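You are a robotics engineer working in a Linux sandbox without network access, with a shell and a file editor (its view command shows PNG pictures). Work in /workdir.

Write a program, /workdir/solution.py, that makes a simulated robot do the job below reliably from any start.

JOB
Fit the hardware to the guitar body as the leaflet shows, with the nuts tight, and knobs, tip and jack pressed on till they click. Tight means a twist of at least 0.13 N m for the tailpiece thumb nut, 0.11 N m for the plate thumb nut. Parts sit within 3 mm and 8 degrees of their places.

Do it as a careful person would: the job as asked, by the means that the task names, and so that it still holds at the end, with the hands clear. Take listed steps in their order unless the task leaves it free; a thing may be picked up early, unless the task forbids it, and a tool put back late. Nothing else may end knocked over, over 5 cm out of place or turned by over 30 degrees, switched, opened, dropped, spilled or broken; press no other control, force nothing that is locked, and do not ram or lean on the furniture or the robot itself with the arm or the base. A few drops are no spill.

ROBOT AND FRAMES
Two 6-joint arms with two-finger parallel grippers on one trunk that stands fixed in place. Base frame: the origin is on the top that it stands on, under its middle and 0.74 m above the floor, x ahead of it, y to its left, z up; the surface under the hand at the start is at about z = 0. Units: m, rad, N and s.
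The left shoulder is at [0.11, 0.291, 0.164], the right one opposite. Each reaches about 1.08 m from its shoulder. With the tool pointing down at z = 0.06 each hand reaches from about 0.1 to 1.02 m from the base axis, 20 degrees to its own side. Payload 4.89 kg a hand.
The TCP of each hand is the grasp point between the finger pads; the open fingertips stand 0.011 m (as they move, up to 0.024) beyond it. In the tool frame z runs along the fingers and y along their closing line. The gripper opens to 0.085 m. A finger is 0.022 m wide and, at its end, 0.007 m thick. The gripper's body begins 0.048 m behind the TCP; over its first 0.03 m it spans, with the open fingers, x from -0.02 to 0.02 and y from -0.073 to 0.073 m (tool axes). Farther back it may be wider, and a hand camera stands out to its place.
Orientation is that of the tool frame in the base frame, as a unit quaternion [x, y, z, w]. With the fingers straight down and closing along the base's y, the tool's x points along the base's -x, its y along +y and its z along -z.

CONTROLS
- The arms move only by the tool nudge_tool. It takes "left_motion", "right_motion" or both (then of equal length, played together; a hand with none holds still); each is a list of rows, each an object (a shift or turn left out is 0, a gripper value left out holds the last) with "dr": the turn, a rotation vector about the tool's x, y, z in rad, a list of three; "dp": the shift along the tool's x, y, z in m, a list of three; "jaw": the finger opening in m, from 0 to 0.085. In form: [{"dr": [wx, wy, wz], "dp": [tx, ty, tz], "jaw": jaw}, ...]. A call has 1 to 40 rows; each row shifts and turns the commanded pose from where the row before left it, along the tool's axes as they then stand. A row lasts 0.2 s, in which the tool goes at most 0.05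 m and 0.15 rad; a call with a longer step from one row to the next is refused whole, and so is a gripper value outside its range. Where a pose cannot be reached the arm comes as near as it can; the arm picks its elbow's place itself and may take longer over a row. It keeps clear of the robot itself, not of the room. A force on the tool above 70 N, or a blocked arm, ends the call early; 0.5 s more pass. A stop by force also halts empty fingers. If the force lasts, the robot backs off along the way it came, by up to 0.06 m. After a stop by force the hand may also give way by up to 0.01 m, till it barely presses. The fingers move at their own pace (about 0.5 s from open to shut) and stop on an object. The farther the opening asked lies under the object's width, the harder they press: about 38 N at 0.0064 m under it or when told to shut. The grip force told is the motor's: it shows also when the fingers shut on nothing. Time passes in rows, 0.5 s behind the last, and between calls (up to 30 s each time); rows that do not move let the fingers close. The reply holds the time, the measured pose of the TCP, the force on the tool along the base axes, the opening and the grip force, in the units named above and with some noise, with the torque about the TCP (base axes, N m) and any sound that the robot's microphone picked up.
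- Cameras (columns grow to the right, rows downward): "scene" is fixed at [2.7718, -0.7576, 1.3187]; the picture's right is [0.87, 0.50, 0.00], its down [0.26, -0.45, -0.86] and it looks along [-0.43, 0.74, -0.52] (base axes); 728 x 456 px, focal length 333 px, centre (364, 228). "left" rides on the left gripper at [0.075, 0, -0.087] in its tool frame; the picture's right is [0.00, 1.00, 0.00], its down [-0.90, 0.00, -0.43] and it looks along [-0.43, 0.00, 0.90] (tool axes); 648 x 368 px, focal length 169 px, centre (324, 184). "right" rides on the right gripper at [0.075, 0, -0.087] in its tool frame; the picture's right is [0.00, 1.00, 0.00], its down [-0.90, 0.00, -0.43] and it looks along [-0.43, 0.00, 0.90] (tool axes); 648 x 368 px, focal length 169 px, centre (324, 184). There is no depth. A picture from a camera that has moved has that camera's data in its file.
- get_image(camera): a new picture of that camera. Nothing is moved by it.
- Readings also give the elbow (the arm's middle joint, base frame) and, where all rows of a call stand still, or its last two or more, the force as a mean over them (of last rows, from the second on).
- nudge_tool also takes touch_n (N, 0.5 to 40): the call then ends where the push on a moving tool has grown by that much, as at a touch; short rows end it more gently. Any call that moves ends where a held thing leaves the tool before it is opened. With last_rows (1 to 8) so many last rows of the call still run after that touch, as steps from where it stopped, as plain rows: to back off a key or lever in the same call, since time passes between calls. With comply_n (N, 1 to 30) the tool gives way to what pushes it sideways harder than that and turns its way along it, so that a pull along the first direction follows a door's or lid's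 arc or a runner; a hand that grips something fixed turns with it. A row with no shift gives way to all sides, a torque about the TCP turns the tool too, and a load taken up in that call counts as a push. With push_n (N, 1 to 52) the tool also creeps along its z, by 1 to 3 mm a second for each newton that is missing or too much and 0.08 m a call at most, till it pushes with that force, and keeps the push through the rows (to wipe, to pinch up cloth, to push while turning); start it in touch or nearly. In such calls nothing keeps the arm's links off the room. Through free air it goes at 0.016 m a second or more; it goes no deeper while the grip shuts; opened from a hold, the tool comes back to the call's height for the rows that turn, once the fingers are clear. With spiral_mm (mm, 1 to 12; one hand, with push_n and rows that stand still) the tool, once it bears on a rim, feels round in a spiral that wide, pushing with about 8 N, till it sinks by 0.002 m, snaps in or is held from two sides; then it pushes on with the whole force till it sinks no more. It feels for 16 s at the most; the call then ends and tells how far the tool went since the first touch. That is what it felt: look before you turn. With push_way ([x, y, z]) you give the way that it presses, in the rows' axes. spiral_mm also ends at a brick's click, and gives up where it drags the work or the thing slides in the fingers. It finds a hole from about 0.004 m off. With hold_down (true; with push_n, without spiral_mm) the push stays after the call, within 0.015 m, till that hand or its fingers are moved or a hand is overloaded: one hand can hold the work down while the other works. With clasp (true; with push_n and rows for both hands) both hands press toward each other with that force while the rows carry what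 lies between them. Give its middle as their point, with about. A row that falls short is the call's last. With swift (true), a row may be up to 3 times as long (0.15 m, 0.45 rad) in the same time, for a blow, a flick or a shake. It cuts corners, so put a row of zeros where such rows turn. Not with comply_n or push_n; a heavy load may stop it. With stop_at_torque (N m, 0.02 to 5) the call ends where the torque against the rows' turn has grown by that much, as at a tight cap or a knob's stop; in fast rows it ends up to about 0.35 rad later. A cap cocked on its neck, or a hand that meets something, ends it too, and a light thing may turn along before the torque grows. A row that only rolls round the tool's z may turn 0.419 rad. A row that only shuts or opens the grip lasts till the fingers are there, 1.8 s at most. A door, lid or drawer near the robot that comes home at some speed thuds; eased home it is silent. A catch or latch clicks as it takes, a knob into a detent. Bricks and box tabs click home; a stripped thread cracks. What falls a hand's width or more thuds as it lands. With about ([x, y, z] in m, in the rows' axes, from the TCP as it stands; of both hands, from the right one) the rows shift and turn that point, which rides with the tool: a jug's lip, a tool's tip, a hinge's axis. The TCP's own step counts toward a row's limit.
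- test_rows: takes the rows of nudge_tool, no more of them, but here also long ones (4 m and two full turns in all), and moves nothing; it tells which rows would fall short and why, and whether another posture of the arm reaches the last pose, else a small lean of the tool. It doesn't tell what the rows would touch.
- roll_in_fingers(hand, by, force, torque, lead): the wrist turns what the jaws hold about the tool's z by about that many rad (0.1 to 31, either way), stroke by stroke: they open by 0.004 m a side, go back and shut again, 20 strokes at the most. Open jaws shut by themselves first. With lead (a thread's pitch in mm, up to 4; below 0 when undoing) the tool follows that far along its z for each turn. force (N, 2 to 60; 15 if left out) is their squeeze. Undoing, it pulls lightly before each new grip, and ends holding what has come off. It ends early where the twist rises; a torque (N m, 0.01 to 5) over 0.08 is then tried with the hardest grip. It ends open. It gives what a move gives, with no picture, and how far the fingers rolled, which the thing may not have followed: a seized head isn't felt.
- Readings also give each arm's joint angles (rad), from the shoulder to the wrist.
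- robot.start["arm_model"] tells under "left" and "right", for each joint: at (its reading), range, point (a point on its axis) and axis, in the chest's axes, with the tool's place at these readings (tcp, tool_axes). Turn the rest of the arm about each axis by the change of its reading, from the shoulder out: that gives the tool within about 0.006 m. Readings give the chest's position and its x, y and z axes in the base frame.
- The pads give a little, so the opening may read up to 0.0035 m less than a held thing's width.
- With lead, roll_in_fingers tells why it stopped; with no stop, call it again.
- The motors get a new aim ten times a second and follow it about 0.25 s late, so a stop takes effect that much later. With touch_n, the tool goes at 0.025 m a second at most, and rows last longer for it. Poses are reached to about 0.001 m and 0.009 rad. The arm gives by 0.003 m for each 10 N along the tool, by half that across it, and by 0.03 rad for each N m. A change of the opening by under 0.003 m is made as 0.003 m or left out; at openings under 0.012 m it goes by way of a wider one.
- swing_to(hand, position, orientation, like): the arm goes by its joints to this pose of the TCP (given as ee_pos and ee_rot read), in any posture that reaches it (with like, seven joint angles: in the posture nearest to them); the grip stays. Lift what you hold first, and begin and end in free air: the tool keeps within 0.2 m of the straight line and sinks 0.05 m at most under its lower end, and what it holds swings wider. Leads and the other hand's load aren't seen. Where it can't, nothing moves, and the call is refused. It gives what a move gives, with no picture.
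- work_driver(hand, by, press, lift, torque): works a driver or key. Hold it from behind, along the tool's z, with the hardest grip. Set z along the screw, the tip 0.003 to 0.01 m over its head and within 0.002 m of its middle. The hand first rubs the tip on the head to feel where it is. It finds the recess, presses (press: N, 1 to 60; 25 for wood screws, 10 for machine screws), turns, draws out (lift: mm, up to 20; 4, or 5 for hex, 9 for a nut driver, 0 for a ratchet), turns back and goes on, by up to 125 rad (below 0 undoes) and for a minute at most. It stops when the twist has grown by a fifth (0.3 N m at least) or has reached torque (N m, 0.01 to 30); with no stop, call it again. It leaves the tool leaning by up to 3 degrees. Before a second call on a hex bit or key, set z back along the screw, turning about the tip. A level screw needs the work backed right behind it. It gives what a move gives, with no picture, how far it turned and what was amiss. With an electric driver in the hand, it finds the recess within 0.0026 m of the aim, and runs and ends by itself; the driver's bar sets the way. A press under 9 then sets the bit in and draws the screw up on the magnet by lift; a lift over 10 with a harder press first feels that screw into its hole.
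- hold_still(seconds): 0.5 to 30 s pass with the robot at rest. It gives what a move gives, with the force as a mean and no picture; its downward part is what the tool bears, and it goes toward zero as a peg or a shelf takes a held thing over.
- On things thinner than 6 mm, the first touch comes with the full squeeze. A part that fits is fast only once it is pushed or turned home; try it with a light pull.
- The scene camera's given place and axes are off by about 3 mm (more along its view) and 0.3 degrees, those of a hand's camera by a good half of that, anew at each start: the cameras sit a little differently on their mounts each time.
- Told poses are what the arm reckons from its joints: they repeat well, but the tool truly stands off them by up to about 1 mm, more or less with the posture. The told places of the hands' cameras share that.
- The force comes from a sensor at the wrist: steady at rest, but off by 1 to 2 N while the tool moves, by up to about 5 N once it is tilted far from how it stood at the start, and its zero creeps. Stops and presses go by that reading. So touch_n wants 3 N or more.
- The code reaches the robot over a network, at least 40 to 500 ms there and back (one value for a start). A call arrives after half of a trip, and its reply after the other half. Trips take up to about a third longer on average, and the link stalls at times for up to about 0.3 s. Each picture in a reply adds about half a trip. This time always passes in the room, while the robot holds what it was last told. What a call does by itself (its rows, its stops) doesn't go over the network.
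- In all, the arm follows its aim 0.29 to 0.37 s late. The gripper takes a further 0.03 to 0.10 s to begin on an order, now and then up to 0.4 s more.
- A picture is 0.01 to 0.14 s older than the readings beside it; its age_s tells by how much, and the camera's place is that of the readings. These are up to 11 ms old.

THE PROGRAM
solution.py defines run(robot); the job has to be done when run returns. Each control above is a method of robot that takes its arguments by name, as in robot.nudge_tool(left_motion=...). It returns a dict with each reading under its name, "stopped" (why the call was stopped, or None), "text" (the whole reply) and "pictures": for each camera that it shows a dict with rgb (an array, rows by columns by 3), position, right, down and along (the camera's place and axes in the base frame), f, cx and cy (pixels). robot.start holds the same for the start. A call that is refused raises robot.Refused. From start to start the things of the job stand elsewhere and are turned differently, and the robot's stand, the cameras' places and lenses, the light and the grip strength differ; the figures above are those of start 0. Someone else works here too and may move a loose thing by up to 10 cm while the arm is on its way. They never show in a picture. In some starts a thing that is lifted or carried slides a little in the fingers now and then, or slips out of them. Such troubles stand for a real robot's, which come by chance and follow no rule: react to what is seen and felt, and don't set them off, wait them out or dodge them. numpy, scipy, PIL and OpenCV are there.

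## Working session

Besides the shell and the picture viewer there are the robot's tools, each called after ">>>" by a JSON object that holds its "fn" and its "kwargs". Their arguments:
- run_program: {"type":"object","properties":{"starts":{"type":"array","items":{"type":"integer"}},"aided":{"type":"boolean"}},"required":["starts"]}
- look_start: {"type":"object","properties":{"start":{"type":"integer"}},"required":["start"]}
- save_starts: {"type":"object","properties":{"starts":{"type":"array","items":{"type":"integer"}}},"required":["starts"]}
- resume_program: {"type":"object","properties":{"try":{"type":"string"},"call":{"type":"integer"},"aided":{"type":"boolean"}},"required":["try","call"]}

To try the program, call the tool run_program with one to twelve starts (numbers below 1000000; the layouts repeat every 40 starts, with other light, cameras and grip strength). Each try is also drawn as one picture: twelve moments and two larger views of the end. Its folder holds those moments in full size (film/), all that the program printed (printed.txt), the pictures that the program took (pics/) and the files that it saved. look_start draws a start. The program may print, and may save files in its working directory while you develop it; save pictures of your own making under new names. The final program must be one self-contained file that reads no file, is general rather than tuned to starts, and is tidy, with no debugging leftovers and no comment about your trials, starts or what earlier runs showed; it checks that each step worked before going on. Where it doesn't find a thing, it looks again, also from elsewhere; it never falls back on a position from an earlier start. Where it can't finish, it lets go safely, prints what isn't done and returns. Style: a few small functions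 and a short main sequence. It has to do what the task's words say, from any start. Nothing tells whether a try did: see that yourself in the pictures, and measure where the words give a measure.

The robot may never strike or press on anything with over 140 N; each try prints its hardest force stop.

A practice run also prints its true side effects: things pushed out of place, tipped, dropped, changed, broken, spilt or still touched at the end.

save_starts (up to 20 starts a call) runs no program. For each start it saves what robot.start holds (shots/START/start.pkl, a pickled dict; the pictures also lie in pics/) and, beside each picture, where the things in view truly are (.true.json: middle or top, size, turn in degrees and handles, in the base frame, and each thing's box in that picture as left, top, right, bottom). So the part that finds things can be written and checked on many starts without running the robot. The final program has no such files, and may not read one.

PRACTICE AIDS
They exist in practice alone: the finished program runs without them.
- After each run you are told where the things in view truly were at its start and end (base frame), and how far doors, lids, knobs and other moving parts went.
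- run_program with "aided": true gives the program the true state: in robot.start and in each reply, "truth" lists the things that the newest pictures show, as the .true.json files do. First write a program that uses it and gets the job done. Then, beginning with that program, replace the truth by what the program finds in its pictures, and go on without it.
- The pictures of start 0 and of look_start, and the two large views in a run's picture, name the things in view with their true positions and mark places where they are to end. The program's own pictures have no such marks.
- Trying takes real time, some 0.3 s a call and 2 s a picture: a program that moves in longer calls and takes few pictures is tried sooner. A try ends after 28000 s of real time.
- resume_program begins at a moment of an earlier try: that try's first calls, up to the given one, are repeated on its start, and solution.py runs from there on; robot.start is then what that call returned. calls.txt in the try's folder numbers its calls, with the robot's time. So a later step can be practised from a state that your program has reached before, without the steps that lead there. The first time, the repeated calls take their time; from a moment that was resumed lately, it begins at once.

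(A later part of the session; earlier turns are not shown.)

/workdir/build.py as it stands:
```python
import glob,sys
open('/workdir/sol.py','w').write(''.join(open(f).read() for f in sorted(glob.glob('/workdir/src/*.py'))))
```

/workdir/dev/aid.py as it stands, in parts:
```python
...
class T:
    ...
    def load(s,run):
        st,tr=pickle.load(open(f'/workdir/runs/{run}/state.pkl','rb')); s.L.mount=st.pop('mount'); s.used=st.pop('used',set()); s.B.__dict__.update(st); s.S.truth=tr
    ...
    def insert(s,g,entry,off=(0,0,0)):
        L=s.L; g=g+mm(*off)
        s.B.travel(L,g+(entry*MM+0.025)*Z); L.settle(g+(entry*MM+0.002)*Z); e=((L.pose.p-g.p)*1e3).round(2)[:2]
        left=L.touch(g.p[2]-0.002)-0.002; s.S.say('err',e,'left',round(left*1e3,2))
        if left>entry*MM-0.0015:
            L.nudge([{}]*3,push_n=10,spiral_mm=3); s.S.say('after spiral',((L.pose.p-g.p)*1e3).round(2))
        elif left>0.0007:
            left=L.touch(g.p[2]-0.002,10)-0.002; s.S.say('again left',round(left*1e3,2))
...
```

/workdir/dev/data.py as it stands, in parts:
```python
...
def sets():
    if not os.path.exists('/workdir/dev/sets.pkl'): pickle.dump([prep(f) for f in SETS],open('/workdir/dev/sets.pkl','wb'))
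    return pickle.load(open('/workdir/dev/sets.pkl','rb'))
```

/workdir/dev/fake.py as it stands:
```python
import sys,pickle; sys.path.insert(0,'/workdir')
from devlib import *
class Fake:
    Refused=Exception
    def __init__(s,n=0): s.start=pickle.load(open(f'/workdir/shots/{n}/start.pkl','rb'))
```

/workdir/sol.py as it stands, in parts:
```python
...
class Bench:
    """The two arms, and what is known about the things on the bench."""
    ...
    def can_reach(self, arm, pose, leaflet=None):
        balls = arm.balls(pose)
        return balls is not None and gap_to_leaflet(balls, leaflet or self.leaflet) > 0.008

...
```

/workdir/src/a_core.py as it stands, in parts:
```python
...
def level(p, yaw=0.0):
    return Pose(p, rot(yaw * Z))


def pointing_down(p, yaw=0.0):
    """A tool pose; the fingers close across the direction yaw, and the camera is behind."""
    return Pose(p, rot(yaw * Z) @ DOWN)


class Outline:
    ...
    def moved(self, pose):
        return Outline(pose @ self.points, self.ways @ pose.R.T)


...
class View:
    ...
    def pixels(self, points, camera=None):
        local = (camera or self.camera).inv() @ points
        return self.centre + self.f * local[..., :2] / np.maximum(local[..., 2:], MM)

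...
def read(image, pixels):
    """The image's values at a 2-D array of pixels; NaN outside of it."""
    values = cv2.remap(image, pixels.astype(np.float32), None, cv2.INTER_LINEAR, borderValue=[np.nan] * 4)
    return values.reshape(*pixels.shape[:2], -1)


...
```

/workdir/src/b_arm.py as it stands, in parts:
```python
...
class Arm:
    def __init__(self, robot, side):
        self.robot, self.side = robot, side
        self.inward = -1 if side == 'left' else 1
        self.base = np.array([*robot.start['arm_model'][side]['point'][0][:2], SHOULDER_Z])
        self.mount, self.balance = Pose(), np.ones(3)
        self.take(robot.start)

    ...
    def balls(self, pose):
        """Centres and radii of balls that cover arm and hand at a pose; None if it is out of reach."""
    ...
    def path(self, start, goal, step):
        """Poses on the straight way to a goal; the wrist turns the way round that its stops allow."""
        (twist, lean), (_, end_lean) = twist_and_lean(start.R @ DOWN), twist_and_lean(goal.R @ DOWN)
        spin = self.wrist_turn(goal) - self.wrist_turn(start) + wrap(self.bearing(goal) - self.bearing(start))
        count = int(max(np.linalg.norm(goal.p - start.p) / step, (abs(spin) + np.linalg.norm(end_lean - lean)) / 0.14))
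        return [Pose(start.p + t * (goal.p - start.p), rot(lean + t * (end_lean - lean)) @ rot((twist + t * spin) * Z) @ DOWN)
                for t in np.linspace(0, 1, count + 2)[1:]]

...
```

View /workdir/start0/pics/000_scene.png

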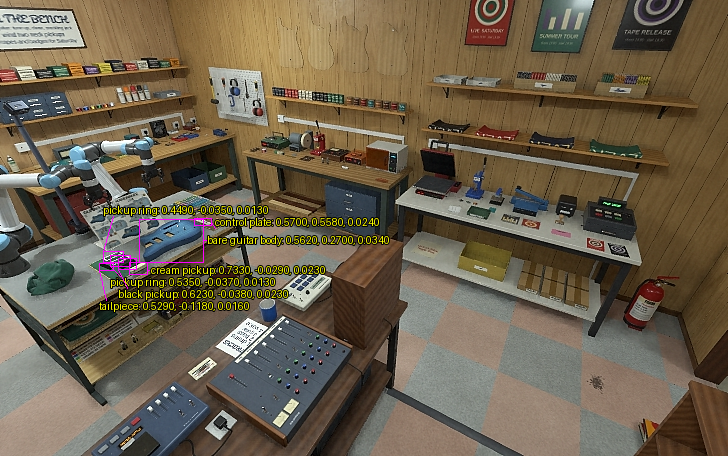

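```bash
cd /workdir && cat > dev/p1.py <<'E'
import sys; sys.path.insert(0,'/workdir/dev')
from data import *
D=sets()
for d in D:
    print(d['name'],d['body'].p,round(np.degrees(d['body'].yaw),1),len(d['views']))
d=D[2]
for i,v in enumerate(d['views']): print(i,v.hand,v.tag,np.array(v.tcp),v.camera.p, v.camera.R[:,2].round(2))
for k,l in d['truth'].items():
    for t in l: print(k,t['centre'],t['size'],t['yaw'],t['tilt'],t.get('foot_top_z'))
E
python3 build.py; python3 dev/p1.py
```

```text
013_start72 [0.62   0.2449 0.0435] 89.9 64
013_start41 [0.6011 0.2037 0.0435] 91.0 23
015_start40 [0.5635 0.2944 0.0435] 89.7 63
015_start41 [0.6012 0.2039 0.0435] 91.2 63
015_start23 [0.5797 0.3031 0.0435] 90.2 64
015_start31 [0.6185 0.1934 0.0435] 90.1 65
015_start33 [0.5665 0.1962 0.0435] 92.9 63
015_start25 [0.57   0.3502 0.0435] 91.9 23
015_start38 [0.6164 0.3529 0.0435] 91.3 23
015_start45 [0.5673 0.3449 0.0435] 90.0 23
0 left leaflet [0.4217 0.1998 0.4001] [0.3771 0.2006 0.5053] [ 0.14  0.   -0.99]
1 left body [0.6005 0.2408 0.3603] [0.5273 0.242  0.4471] [ 0.43 -0.01 -0.9 ]
2 left calib [0.5555 0.3238 0.1434] [0.4814 0.3244 0.2296] [ 0.43  0.   -0.9 ]
3 left calib [0.5341 0.3226 0.1029] [0.5365 0.3975 0.1897] [ 0.   -0.43 -0.9 ]
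4 left calib [0.5254 0.3228 0.1432] [0.473  0.2701 0.2297] [ 0.3   0.31 -0.9 ]
5 left calib [0.5339 0.2928 0.1039] [0.5343 0.2178 0.1904] [-0.    0.43 -0.9 ]
6 left calib [0.5038 0.3229 0.1032] [0.5619 0.2736 0.1903] [-0.33  0.28 -0.9 ]
7 left calib [0.5446 0.3233 0.0937] [0.4705 0.3242 0.1805] [ 0.43 -0.   -0.9 ]
8 right gsurvey [ 0.478  -0.2008  0.1977] [ 0.4032 -0.1993  0.2845] [ 0.44 -0.01 -0.9 ]
9 right gsurvey [ 0.6258 -0.2003  0.1987] [ 0.5518 -0.1997  0.2861] [ 0.43  0.   -0.9 ]
10 right gsurvey [ 0.775  -0.1996  0.2009] [ 0.7012 -0.1991  0.2879] [ 0.43  0.   -0.9 ]
11 right gsurvey [ 0.7745 -0.0394  0.2   ] [ 0.6997 -0.0386  0.2862] [ 0.44 -0.   -0.9 ]
12 right gsurvey [ 0.6253 -0.0414  0.1999] [ 0.5509 -0.0413  0.2865] [ 0.43  0.   -0.9 ]
13 right gsurvey [ 0.4746 -0.0391  0.1995] [ 0.4003 -0.0382  0.2867] [ 0.43 -0.   -0.9 ]
14 right close cream pickup [ 0.8077 -0.029   0.1091] [ 0.7337 -0.0282  0.1961] [ 0.43 -0.   -0.9 ]
15 right close black pickup [ 0.6979 -0.0375  0.1095] [ 0.6238 -0.0374  0.1967] [ 0.43  0.   -0.9 ]
16 right close pickup ring [ 0.6106 -0.0365  0.1097] [ 0.5361 -0.0356  0.1966] [ 0.43 -0.   -0.9 ]
17 right close pickup ring [ 0.524  -0.0351  0.1097] [ 0.4497 -0.0344  0.1968] [ 0.43 -0.   -0.9 ]
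18 right close tailpiece [ 0.6041 -0.1187  0.1103] [ 0.5295 -0.1174  0.1973] [ 0.43 -0.   -0.9 ]
19 right close guitar bridge [ 0.7923 -0.13    0.1096] [ 0.7181 -0.1297  0.1963] [ 0.43  0.   -0.9 ]
20 left leaflet [0.4195 0.2131 0.3983] [0.375  0.2141 0.5036] [ 0.14  0.   -0.99]
21 left leaflet [0.421  0.2156 0.4022] [0.3753 0.2164 0.5069] [ 0.15 -0.   -0.99]
22 left bsurvey [0.4731 0.5247 0.1415] [0.3994 0.5249 0.2284] [ 0.43  0.01 -0.9 ]
23 left bsurvey [0.5757 0.5245 0.1398] [0.5017 0.526  0.2265] [ 0.43 -0.   -0.9 ]
24 left bsurvey [0.6749 0.5247 0.14  ] [0.6006 0.5254 0.2267] [ 0.43 -0.   -0.9 ]
25 left bsurvey [0.775  0.5247 0.1407] [0.7011 0.5254 0.2272] [ 0.43 -0.   -0.9 ]
26 left bsurvey [0.8549 0.5241 0.1407] [0.7802 0.5253 0.2266] [ 0.44 -0.   -0.9 ]
27 left bsurvey [0.8545 0.6447 0.14  ] [0.7805 0.6459 0.2266] [ 0.43 -0.   -0.9 ]
28 left bsurvey [0.7762 0.6437 0.1402] [0.7024 0.6443 0.2269] [ 0.43 -0.   -0.9 ]
29 left bsurvey [0.6741 0.6457 0.1405] [0.6008 0.6475 0.2276] [ 0.42 -0.01 -0.91]
30 left bsurvey [0.5748 0.6443 0.14  ] [0.5015 0.6443 0.2265] [ 0.43  0.01 -0.9 ]
31 left bsurvey [0.4753 0.6446 0.1404] [0.4017 0.6451 0.2272] [ 0.43 -0.   -0.9 ]
32 left bsurvey [0.4749 0.7651 0.1395] [0.4014 0.766  0.2262] [ 0.43 -0.   -0.9 ]
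33 left bsurvey [0.5757 0.7639 0.1397] [0.5021 0.7651 0.2264] [ 0.43 -0.   -0.9 ]
34 left bsurvey [0.6734 0.7653 0.1407] [0.5995 0.7665 0.2271] [ 0.43 -0.   -0.9 ]
35 left bsurvey [0.7752 0.7645 0.1399] [0.7014 0.7661 0.2265] [ 0.43 -0.   -0.9 ]
36 left bsurvey [0.8551 0.7653 0.1415] [0.7816 0.7662 0.2271] [ 0.43  0.   -0.9 ]
37 left close control plate [0.6459 0.5581 0.074 ] [0.5718 0.5591 0.1602] [ 0.43 -0.   -0.9 ]
38 left hover control plate [0.5698 0.5586 0.0744] [0.4956 0.5597 0.1608] [ 0.44 -0.   -0.9 ]
39 left close bridge collar [0.7982 0.6974 0.0729] [0.7251 0.6982 0.1601] [ 0.43 -0.   -0.91]
40 left hover bridge collar [0.7227 0.6962 0.0755] [0.6486 0.6973 0.162 ] [ 0.43 -0.   -0.9 ]
41 left close bridge collar [0.7643 0.6499 0.0743] [0.6906 0.6513 0.161 ] [ 0.43 -0.   -0.9 ]
42 left hover bridge collar [0.6891 0.6492 0.0754] [0.6152 0.6504 0.162 ] [ 0.43 -0.   -0.9 ]
43 left close tailpiece thumb nut [0.7786 0.5924 0.0748] [0.7048 0.593  0.1615] [ 0.43  0.   -0.9 ]
44 left hover tailpiece thumb nut [0.7036 0.5904 0.0751] [0.6305 0.5917 0.162 ] [ 0.43 -0.   -0.9 ]
45 left close tailpiece thumb nut [0.8006 0.6337 0.0747] [0.7271 0.6341 0.1622] [ 0.43  0.   -0.9 ]
46 left hover tailpiece thumb nut [0.7251 0.6321 0.0749] [0.6513 0.6326 0.1614] [ 0.43  0.   -0.9 ]
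47 left close barrel jack [0.5188 0.7139 0.0757] [0.4456 0.7157 0.1627] [ 0.43 -0.01 -0.9 ]
48 left hover barrel jack [0.4447 0.7123 0.075 ] [0.3706 0.7132 0.1611] [ 0.43  0.   -0.9 ]
49 left close plate thumb nut [0.6713 0.6212 0.0741] [0.5977 0.6231 0.1611] [ 0.43 -0.01 -0.9 ]
50 left hover plate thumb nut [0.5965 0.6221 0.0747] [0.5227 0.6222 0.1616] [ 0.43  0.   -0.9 ]
51 left close plate thumb nut [0.6381 0.6961 0.0743] [0.5643 0.6974 0.1613] [ 0.43 -0.   -0.9 ]
52 left hover plate thumb nut [0.563  0.6962 0.0755] [0.4896 0.6973 0.1621] [ 0.43 -0.   -0.9 ]
53 left close guitar knob [0.5715 0.634  0.0748] [0.498  0.6355 0.1616] [ 0.43 -0.   -0.9 ]
54 left hover guitar knob [0.4957 0.6337 0.0753] [0.4216 0.6346 0.1614] [ 0.44  0.   -0.9 ]
55 left close guitar knob [0.6328 0.607  0.074 ] [0.5592 0.6075 0.1609] [ 0.43  0.   -0.9 ]
56 left hover guitar knob [0.5578 0.6074 0.0749] [0.4839 0.6088 0.1612] [ 0.43 -0.01 -0.9 ]
57 left close guitar knob [0.7163 0.6392 0.0747] [0.643  0.6401 0.1619] [ 0.43  0.   -0.91]
58 left hover guitar knob [0.6414 0.6407 0.0746] [0.5671 0.6426 0.1608] [ 0.44 -0.01 -0.9 ]
59 left close switch tip [0.5657 0.6802 0.0757] [0.4924 0.6807 0.1627] [ 0.43  0.   -0.9 ]
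60 left hover switch tip [0.4909 0.6795 0.0748] [0.4169 0.6801 0.1614] [ 0.43  0.   -0.9 ]
61 left leaflet [0.4199 0.0509 0.4012] [0.3758 0.0527 0.5064] [ 0.14 -0.01 -0.99]
62 left leaflet [0.4205 0.0501 0.4005] [0.3756 0.0514 0.5057] [ 0.14 -0.   -0.99]
bare guitar body [0.562, 0.27, 0.034] [0.454, 0.332, 0.069] 90.0 0 [0.0, 0.069]
cream pickup [0.733, -0.029, 0.023] [0.035, 0.086, 0.028] 180.0 0 [0.009, 0.037]
pickup ring [0.535, -0.037, 0.013] [0.05, 0.101, 0.008] 179.0 0 [0.009, 0.017]
pickup ring [0.449, -0.035, 0.013] [0.05, 0.101, 0.008] 179.0 0 [0.009, 0.017]
black pickup [0.623, -0.038, 0.023] [0.035, 0.086, 0.028] 179.0 0 [0.009, 0.037]
guitar bridge [0.718, -0.131, 0.016] [0.014, 0.092, 0.014] -102.0 0 [0.009, 0.023]
tailpiece [0.529, -0.118, 0.016] [0.018, 0.106, 0.013] -84.0 0 [0.009, 0.022]
control plate [0.57, 0.558, 0.024] [0.174, 0.034, 0.03] -180.0 0 [0.009, 0.039]
control plate [0.625, 0.551, 0.024] [0.174, 0.034, 0.03] 180.0 0 [0.009, 0.039]
bridge collar [0.689, 0.65, 0.013] [0.015, 0.015, 0.008] -84.0 0 [0.009, 0.017]
bridge collar [0.723, 0.697, 0.013] [0.015, 0.015, 0.008] -172.0 0 [0.009, 0.017]
tailpiece thumb nut [0.704, 0.591, 0.015] [0.019, 0.019, 0.011] 14.0 0 [0.009, 0.02]
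tailpiece thumb nut [0.725, 0.633, 0.015] [0.019, 0.019, 0.011] 3.0 0 [0.009, 0.02]
barrel jack [0.444, 0.713, 0.02] [0.021, 0.021, 0.021] 175.0 0 [0.009, 0.03]
plate thumb nut [0.597, 0.622, 0.014] [0.016, 0.016, 0.01] 90.0 0 [0.009, 0.019]
plate thumb nut [0.563, 0.696, 0.014] [0.016, 0.016, 0.01] -145.0 0 [0.009, 0.019]
guitar knob [0.496, 0.634, 0.018] [0.02, 0.02, 0.017] -9.0 0 [0.009, 0.026]
guitar knob [0.558, 0.607, 0.018] [0.02, 0.02, 0.017] 62.0 0 [0.009, 0.026]
guitar knob [0.641, 0.64, 0.018] [0.02, 0.02, 0.017] 75.0 0 [0.009, 0.026]
switch tip [0.491, 0.68, 0.018] [0.012, 0.012, 0.017] 90.0 0 [0.009, 0.026]
guitar leaflet [0.272, 0.21, 0.133] [0.42, 0.193, 0.265] 83.0 0 [0.0, 0.265]
guitar leaflet [0.269, 0.01, 0.133] [0.42, 0.193, 0.265] 84.0 0 [0.0, 0.265]
brown parts board [0.57, 0.62, 0.005] [0.19, 0.33, 0.009] 90.0 0 [0.0, 0.009]
orange jack plug [0.348, 0.646, 0.016] [0.014, 0.014, 0.072] 1.0 90 [0.009, 0.023]
orange jack plug [0.314, 0.646, 0.016] [0.014, 0.014, 0.072] 0.0 90 [0.009, 0.023]Traceback (most recent call last):
  File "/workdir/dev/p1.py", line 9, in <module>
    for t in l: print(k,t['centre'],t['size'],t['yaw'],t['tilt'],t.get('foot_top_z'))
                                    ~^^^^^^^^
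KeyError: 'size'
```

```bash
cd /workdir && cat > dev/p2.py <<'E'
import sys; sys.path.insert(0,'/workdir/dev')
from data import *
D=sets()
def u8(v): return np.clip(v.rgb,0,255).astype(np.uint8)
d=D[2]
im=np.vstack([np.hstack([u8(d['views'][i]) for i in r]) for r in ((1,12),(9,29),(23,30),(38,54))])
cv2.imwrite('pics/m.png',cv2.resize(im,None,fx=1.3,fy=1.3,interpolation=cv2.INTER_CUBIC)[...,::-1])
E
python3 dev/p2.py
```

```text
(no output)
```

View /workdir/pics/m.png

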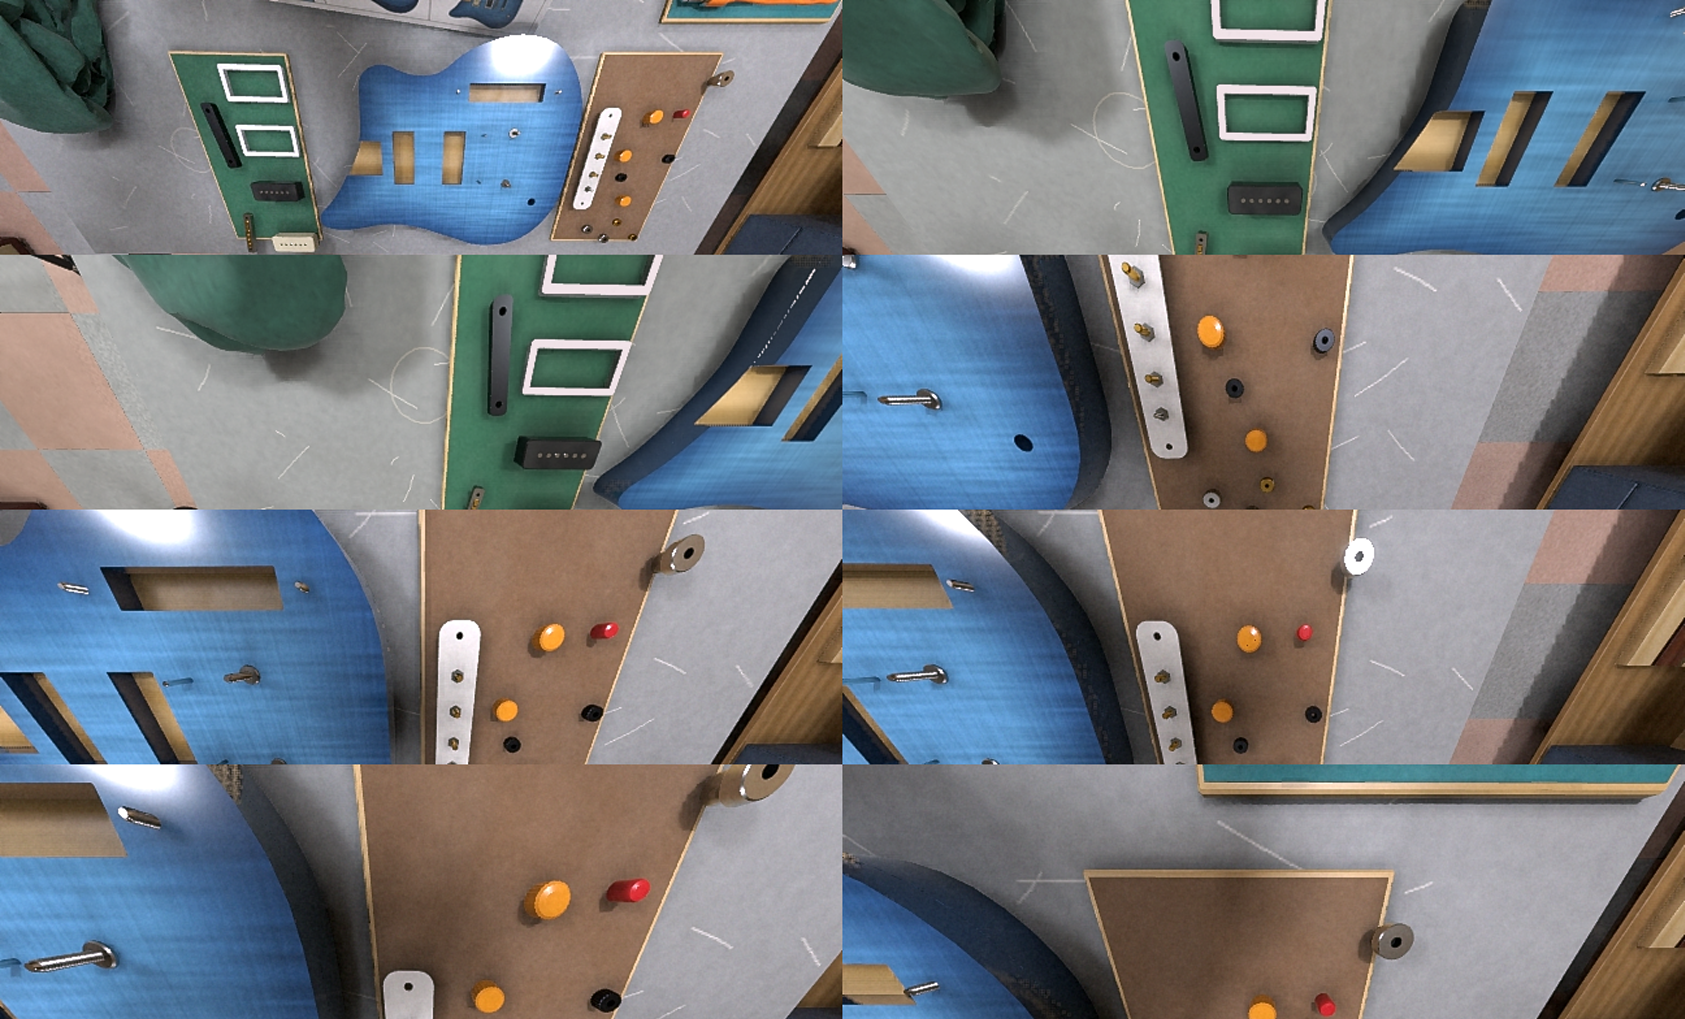

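```bash
cd /workdir && cat > dev/p3.py <<'E'
import sys; sys.path.insert(0,'/workdir/dev')
from data import *
D=sets()
names=['bridge collar','tailpiece thumb nut','plate thumb nut','guitar knob','switch tip','barrel jack']
rows=[]
for n in names:
    tiles=[]
    for d in D:
        for v in d['views']:
            if v.tag=='close '+n and v.hand=='left':
                ts=[t for t in d['truth'].get(n,[])]
                if not ts: continue
                t=min(ts,key=lambda t:np.linalg.norm((np.array(t['centre'])-v.camera.p)[:2]))
                c=v.pixels(np.array(t['centre']))
                M=np.float32([[4,0,-4*c[0]+68],[0,4,-4*c[1]+68]])
                im=cv2.warpAffine(np.clip(v.rgb,0,255).astype(np.uint8),M,(136,136),flags=cv2.INTER_CUBIC)
                cv2.putText(im,f"{d['name'][9:]} t{t['tilt']}",(2,12),0,0.4,(255,255,0),1)
                tiles.append(im)
    tiles=(tiles+[np.zeros((136,136,3),np.uint8)]*12)[:12]
    rows.append(np.hstack(tiles))
cv2.imwrite('pics/m.png',np.vstack(rows)[...,::-1])
E
python3 dev/p3.py; cat dev/summ.txt | head -60
```

```text
== start 0 [0.3882, 0.4041, 0.3549] [0.3862, 0.0404, 0.3339] [-0.0, -0.0002, 0.1639] [ 2.7718 -0.7576  1.3187] 168.7
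    bare guitar body [0.562, 0.27, 0.034] [0.454, 0.332, 0.069] 90.0 0 
    barrel jack [0.444, 0.713, 0.02] [0.021, 0.021, 0.021] 175.0 0 
    black pickup [0.623, -0.038, 0.023] [0.035, 0.086, 0.028] 179.0 0 
    control plate [0.57, 0.558, 0.024] [0.174, 0.034, 0.03] -180.0 0 
    cream pickup [0.733, -0.029, 0.023] [0.035, 0.086, 0.028] 180.0 0 
    guitar bridge [0.718, -0.131, 0.016] [0.014, 0.092, 0.014] -102.0 0 
    guitar knob [0.496, 0.634, 0.018] [0.02, 0.02, 0.017] -9.0 0 
    guitar knob [0.558, 0.607, 0.018] [0.02, 0.02, 0.017] 62.0 0 
    guitar knob [0.641, 0.64, 0.018] [0.02, 0.02, 0.017] 74.0 0 
    pickup ring [0.449, -0.035, 0.013] [0.05, 0.101, 0.008] 179.0 0 
    pickup ring [0.535, -0.037, 0.013] [0.05, 0.101, 0.008] 179.0 0 
    plate thumb nut [0.563, 0.696, 0.014] [0.016, 0.016, 0.01] -145.0 0 
    plate thumb nut [0.597, 0.622, 0.014] [0.016, 0.016, 0.01] 90.0 0 
    tailpiece [0.529, -0.118, 0.016] [0.018, 0.106, 0.013] -84.0 0 
    tailpiece thumb nut [0.704, 0.591, 0.015] [0.019, 0.019, 0.011] 14.0 0 
    tailpiece thumb nut [0.725, 0.633, 0.015] [0.019, 0.019, 0.011] 3.0 0 
== start 1 [0.2679, 0.3912, 0.3023] [0.6531, -0.2813, 0.2712] [0.0, 0.0, 0.1639] [ 3.3751 -0.7925  0.9381] 168.7
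    bare guitar body [0.602, 0.179, 0.034] [0.454, 0.332, 0.069] 91.0 0 
    black pickup [0.67, -0.121, 0.023] [0.035, 0.086, 0.028] 20.0 0 
    blue jack plug [0.29, 0.546, 0.016] [0.014, 0.014, 0.072] 1.0 90 
    control plate [0.62, 0.458, 0.024] [0.174, 0.034, 0.03] 180.0 0 
    cream pickup [0.72, -0.282, 0.021] [0.035, 0.086, 0.028] 166.0 10 
    green parts board [0.62, -0.178, 0.005] [0.19, 0.33, 0.009] 91.0 0 
    guitar bridge [0.785, -0.26, 0.016] [0.014, 0.092, 0.014] 19.0 0 
    guitar knob [0.541, 0.522, 0.018] [0.02, 0.02, 0.017] 90.0 0 
    guitar knob [0.594, 0.522, 0.018] [0.02, 0.02, 0.017] 90.0 0 
    guitar knob [0.598, 0.564, 0.018] [0.02, 0.02, 0.017] -168.0 0 
    pickup ring [0.497, -0.145, 0.013] [0.05, 0.101, 0.008] -179.0 0 
    pickup ring [0.583, -0.143, 0.013] [0.05, 0.101, 0.008] -179.0 0 
    pink jack plug [0.25, 0.546, 0.016] [0.014, 0.014, 0.072] 178.0 90 
    tailpiece [0.529, -0.218, 0.016] [0.018, 0.106, 0.013] 91.0 0 
    tailpiece thumb nut [0.7, 0.58, 0.015] [0.019, 0.019, 0.011] 90.0 0 
    tailpiece thumb nut [0.766, 0.481, 0.015] [0.019, 0.019, 0.011] 28.0 0 
== start 2 [0.3293, 0.4548, 0.2683] [0.3843, 0.053, 0.293] [0.0, 0.0, 0.164] [ 2.1697 -0.9286  1.4254] 168.7
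    bare guitar body [0.557, 0.274, 0.034] [0.454, 0.332, 0.069] 91.0 0 
    barrel jack [0.453, 0.706, 0.02] [0.021, 0.021, 0.021] 91.0 0 
    black pickup [0.622, -0.039, 0.023] [0.035, 0.086, 0.028] 180.0 0 
    bridge collar [0.577, 0.616, 0.013] [0.015, 0.015, 0.008] 80.0 0 
    bridge collar [0.683, 0.703, 0.013] [0.015, 0.015, 0.008] -77.0 0 
    control plate [0.57, 0.558, 0.024] [0.174, 0.034, 0.03] 180.0 0 
    cream pickup [0.74, -0.018, 0.022] [0.035, 0.086, 0.028] 158.0 17 
    guitar bridge [0.634, -0.179, 0.014] [0.014, 0.092, 0.014] 64.0 16 
    guitar knob [0.633, 0.611, 0.018] [0.02, 0.02, 0.017] 3.0 0 
    pickup ring [0.423, -0.045, 0.013] [0.05, 0.101, 0.008] -70.0 0 
    pickup ring [0.534, -0.039, 0.013] [0.05, 0.101, 0.008] -180.0 0 
    plate thumb nut [0.614, 0.649, 0.014] [0.016, 0.016, 0.01] 99.0 0 
    plate thumb nut [0.694, 0.568, 0.014] [0.016, 0.016, 0.01] 155.0 0 
    tailpiece [0.519, -0.165, 0.016] [0.018, 0.106, 0.013] -101.0 0 
    tailpiece thumb nut [0.667, 0.666, 0.015] [0.019, 0.019, 0.011] 70.0 0 
    tailpiece thumb nut [0.717, 0.627, 0.015] [0.019, 0.019, 0.011] 168.0 0 
== start 3 [0.4101, 0.5554, 0.3298] [0.6534, -0.282, 0.2719] [-0.0002, -0.0001, 0.1639] [ 2.276  -0.8888  1.6082] 168.7
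    bare guitar body [0.618, 0.225, 0.034] [0.454, 0.332, 0.069] 91.0 0 
    barrel jack [0.773, 0.489, 0.02] [0.021, 0.021, 0.021] 54.0 0 
    black pickup [0.672, -0.107, 0.023] [0.035, 0.086, 0.028] -111.0 0 
    control plate [0.62, 0.508, 0.024] [0.174, 0.034, 0.03] 180.0 0 
    cream pickup [0.781, -0.108, 0.023] [0.035, 0.086, 0.028] -104.0 0 
    green band t-shirt [0.461, -0.394, 0.046] None None None {'corners': [[0.381, -0.489, 0.005], [0.507, -0.512, 0.01], [0.548, -0.307, 0.067], [0.366, -0.292, 0.015]], 'top_z': 0.141, 'own_corners': [[0.363, -0.351, 0.002], [0.395, -0.37, 0.001], [0.365, -0.434, 0.03], [0.365, -0.419, 0.004]], 'lies_open': 0.13, 'neck': [0.52, -0.415, 0.079]}
    green parts board [0.62, -0.125, 0.005] [0.19, 0.33, 0.009] 90.0 0 
    guitar bridge [0.754, -0.049, 0.016] [0.014, 0.092, 0.014] -86.0 0 
```

View /workdir/pics/m.png

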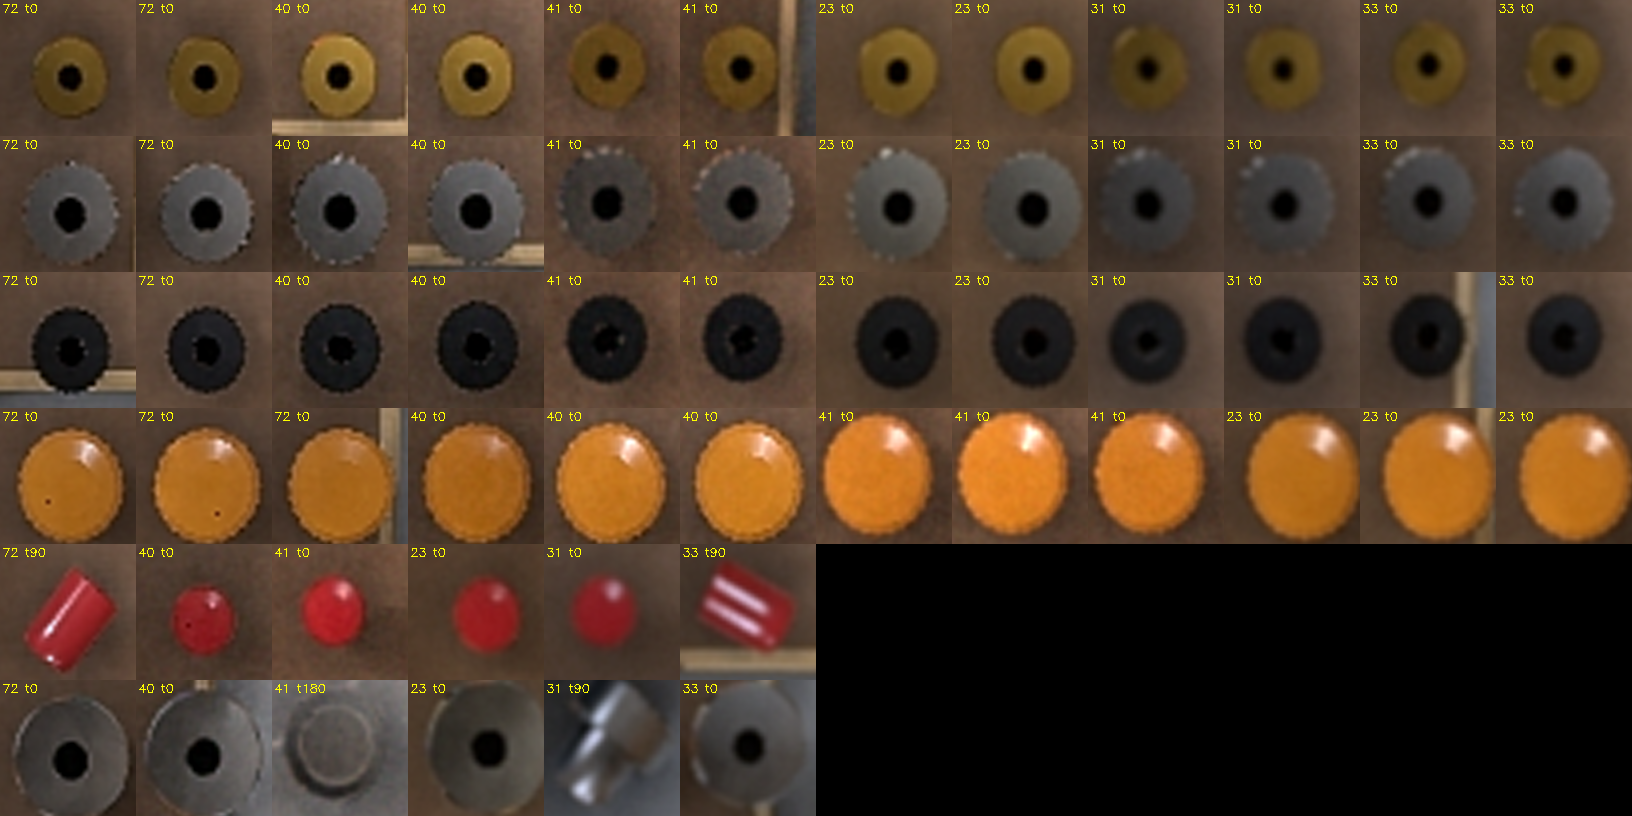

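```bash
cd /workdir && df -h . | tail -1; python3 - <<'E'
import sys; sys.path.insert(0,'/workdir/dev')
from data import *
D=sets()
names=['cream pickup','black pickup','tailpiece','guitar bridge','pickup ring','control plate']
rows=[]
for n in names:
    tiles=[]
    for d in D[1:]:
        for v in d['views']:
            if v.tag=='close '+n:
                ts=[t for t in d['truth'].get(n,[])]
                if not ts: continue
                t=min(ts,key=lambda t:np.linalg.norm((np.array(t['centre'])-v.camera.p)[:2]))
                c=v.pixels(np.array(t['centre']))
                s=2.0 if n!='control plate' else 1.3
                M=np.float32([[s,0,-s*c[0]+100],[0,s,-s*c[1]+100]])
                im=cv2.warpAffine(np.clip(v.rgb,0,255).astype(np.uint8),M,(200,200),flags=cv2.INTER_CUBIC)
                cv2.putText(im,f"{d['name'][9:]} t{t['tilt']}",(2,12),0,0.4,(255,255,0),1)
                tiles.append((-t['tilt'],len(tiles),im))
    tiles=([t[2] for t in sorted(tiles)]+[np.zeros((200,200,3),np.uint8)]*12)[:8]
    rows.append(np.hstack(tiles))
cv2.imwrite('pics/m.png',np.vstack(rows)[...,::-1])
import pickle
print(pickle.load(open('shots/0/start.pkl','rb'))['arm_model']['left']['range'])
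E
```

```text
/dev/vda        252G  3.6G   78G   5% /
[[-2.96706, 2.96706], [-1.65806, 1.95477], [0.0, 0.0], [0.03491, 2.86234], [-1.15192, 4.76475], [-2.96706, 2.96706], [-3.05433, 3.05433]]
```

View /workdir/pics/m.png

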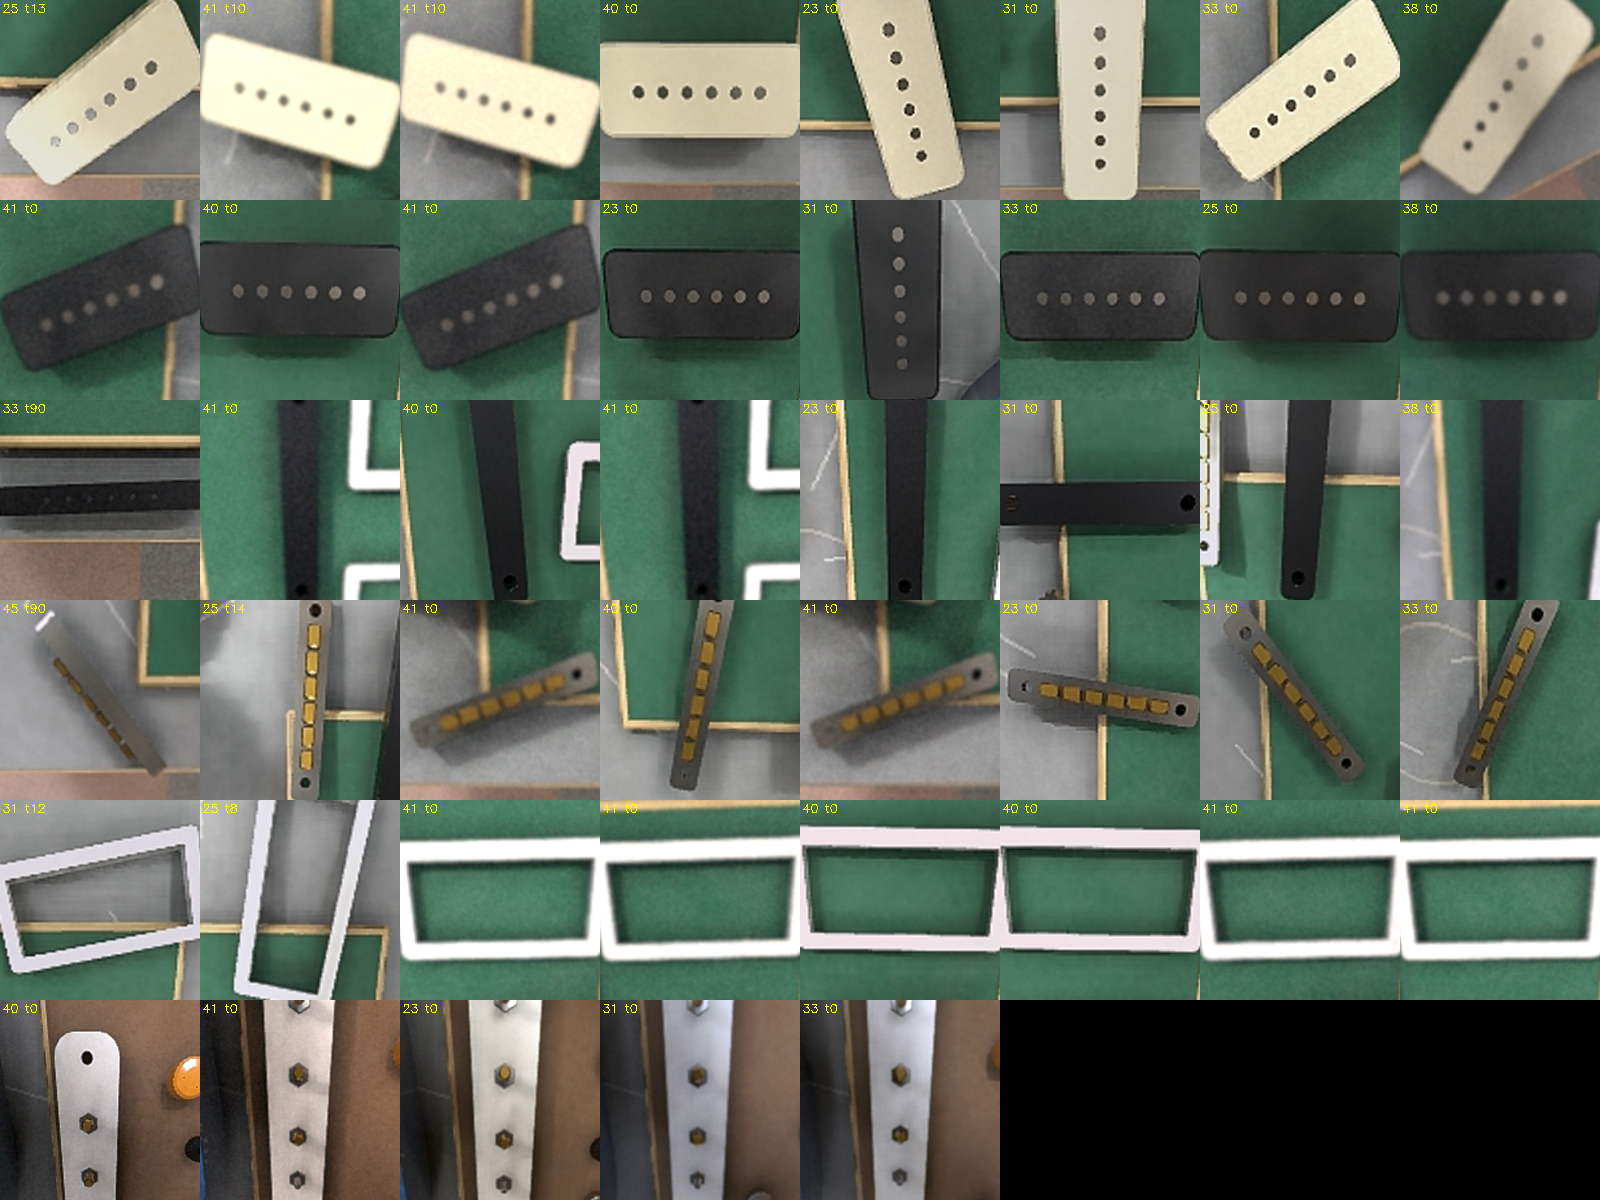

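```bash
cd /workdir
python3 - <<'E'
import sys; sys.path.insert(0,'/workdir/dev')
from fake import *
import glob,json,re
# leaflet geometry vs. reach, all layouts
txt=open('dev/summ.txt').read().split('== start ')[1:]
for t in txt:
    n=int(t.split()[0])
    if n>=40: continue
    m=re.search(r'bare guitar body \[(.*?)\]',t); l=re.search(r'guitar leaflet \[(.*?)\] \[.*?\] (\S+)',t)
    print(n,m and m.group(1),l and l.groups(),end=' | ')
E
```

```text
0 0.562, 0.27, 0.034 None | 1 0.602, 0.179, 0.034 None | 2 0.557, 0.274, 0.034 None | 3 0.618, 0.225, 0.034 None | 4 0.639, 0.228, 0.034 None | 5 0.568, 0.32, 0.034 None | 6 0.631, 0.218, 0.034 None | 8 0.562, 0.268, 0.034 None | 10 0.628, 0.227, 0.034 None | 11 0.602, 0.225, 0.034 None | 12 0.628, 0.221, 0.034 None | 13 0.627, 0.224, 0.034 None | 14 0.609, 0.267, 0.034 None | 15 0.574, 0.223, 0.034 None | 16 0.622, 0.228, 0.034 ('0.287, 0.314, 0.133', '88.0') | 17 0.579, 0.278, 0.034 None | 18 0.574, 0.222, 0.034 None | 19 0.623, 0.219, 0.034 None | 21 0.568, 0.17, 0.034 None | 22 0.62, 0.223, 0.034 None | 23 0.579, 0.276, 0.034 None | 24 0.618, 0.17, 0.034 None | 25 0.571, 0.326, 0.034 ('0.267, 0.319, 0.133', '91.0') | 26 0.555, 0.269, 0.034 None | 27 0.568, 0.22, 0.034 None | 28 0.597, 0.178, 0.034 None | 29 0.632, 0.217, 0.034 None | 30 0.607, 0.231, 0.034 ('0.289, 0.248, 0.133', '101.0') | 31 0.618, 0.17, 0.034 None | 32 0.618, 0.22, 0.034 ('0.288, 0.261, 0.133', '95.0') | 33 0.568, 0.171, 0.034 None | 34 0.553, 0.27, 0.034 None | 35 0.619, 0.269, 0.034 None | 36 0.587, 0.27, 0.034 None | 37 0.579, 0.324, 0.034 None | 38 0.617, 0.327, 0.034 None | 39 0.569, 0.277, 0.034 None | 
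```

```bash
cd /workdir && python3 - <<'E'
import sys; sys.path.insert(0,'/workdir/dev')
from fake import *
B=Bench(Fake(0)); L,R=B.left,B.right
print(L.base,R.base)
def show(arm,leaf,z,xs,ys):
    print(arm.side,'leaflet',leaf.p[:2],round(np.degrees(leaf.yaw)),'z',z,' y:',ys[0],'..',ys[-1])
    for x in xs:
        s=''
        for y in ys:
            ok=[B.can_reach(arm,pointing_down([x,y,z],a),leaf) for a in (0,np.pi/2,-np.pi/2,2.5)]
            s+='.' if all(ok) else ('o' if any(ok) else ('#' if arm.balls(pointing_down([x,y,z])) is not None else ' '))
        print(f'{x:.2f} {s}')
xs=np.arange(0.35,0.9,0.1); ys=np.arange(-0.4,0.96,0.025)
for leaf in (level([0.19,0.02,0]),level([0.21,0.2,0]),level([0.23,0.32,0])):
    show(L,leaf,0.035,xs,ys); show(R,leaf,0.035,xs,ys)
show(L,level([0.19,0.02,0]),0.16,xs,ys)
E
```

```text
[0.06  0.42  0.164] [ 0.06  -0.42   0.164]
left leaflet [0.19 0.02] 0 z 0.035  y: -0.4 .. 0.9500000000000012
0.35 .......ooo#################o...........................
0.45  .....ooooooooooooooo..................................
0.55    ##oooooooooooooo....................................
0.65       #####ooooooo.....................................
0.75           ###############..............................
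0.85                 ##############.....................    
right leaflet [0.19 0.02] 0 z 0.035  y: -0.4 .. 0.9500000000000012
0.35 o......ooo#################o......                     
0.45 ................................                       
0.55 ............................##                         
0.65 ......................#####                            
0.75 ................#######                                
0.85 ............#####                                      
left leaflet [0.21 0.2 ] 0 z 0.035  y: -0.4 .. 0.9500000000000012
0.35 ...........oooo########################################
0.45  .....ooooooooooooooo.................#################
0.55    #ooooooooooooooo..................##################
0.65       ###ooooooooo...............######################
0.75           #############################################
0.85                 ###################################    
right leaflet [0.21 0.2 ] 0 z 0.035  y: -0.4 .. 0.9500000000000012
0.35 o.............oo##################                     
0.45 ................................                       
0.55 ..............................                         
0.65 ...........................                            
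0.75 .......................                                
0.85 .................                                      
left leaflet [0.23 0.32] 0 z 0.035  y: -0.4 .. 0.9500000000000012
0.35 ...........oooooo######################################
0.45  .....ooooooooooooooo....................##############
0.55    oooooooooooooooo.....................###############
0.65       ##oooooooooo...................##################
0.75           ######...............########################
0.85                 ###################################    
right leaflet [0.23 0.32] 0 z 0.035  y: -0.4 .. 0.9500000000000012
0.35 o................ooo##############                     
0.45 ................................                       
0.55 ..............................                         
0.65 ...........................                            
0.75 .......................                                
0.85 .................                                      
left leaflet [0.19 0.02] 0 z 0.16  y: -0.4 .. 0.9500000000000012
0.35 ...........oooooooooooo................................
0.45   ....ooooooooooooooo..................................
0.55     ooooooooooooooo....................................
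0.65        ##ooooooooo.....................................
0.75             #####......................................
0.85                   ############..................       
```

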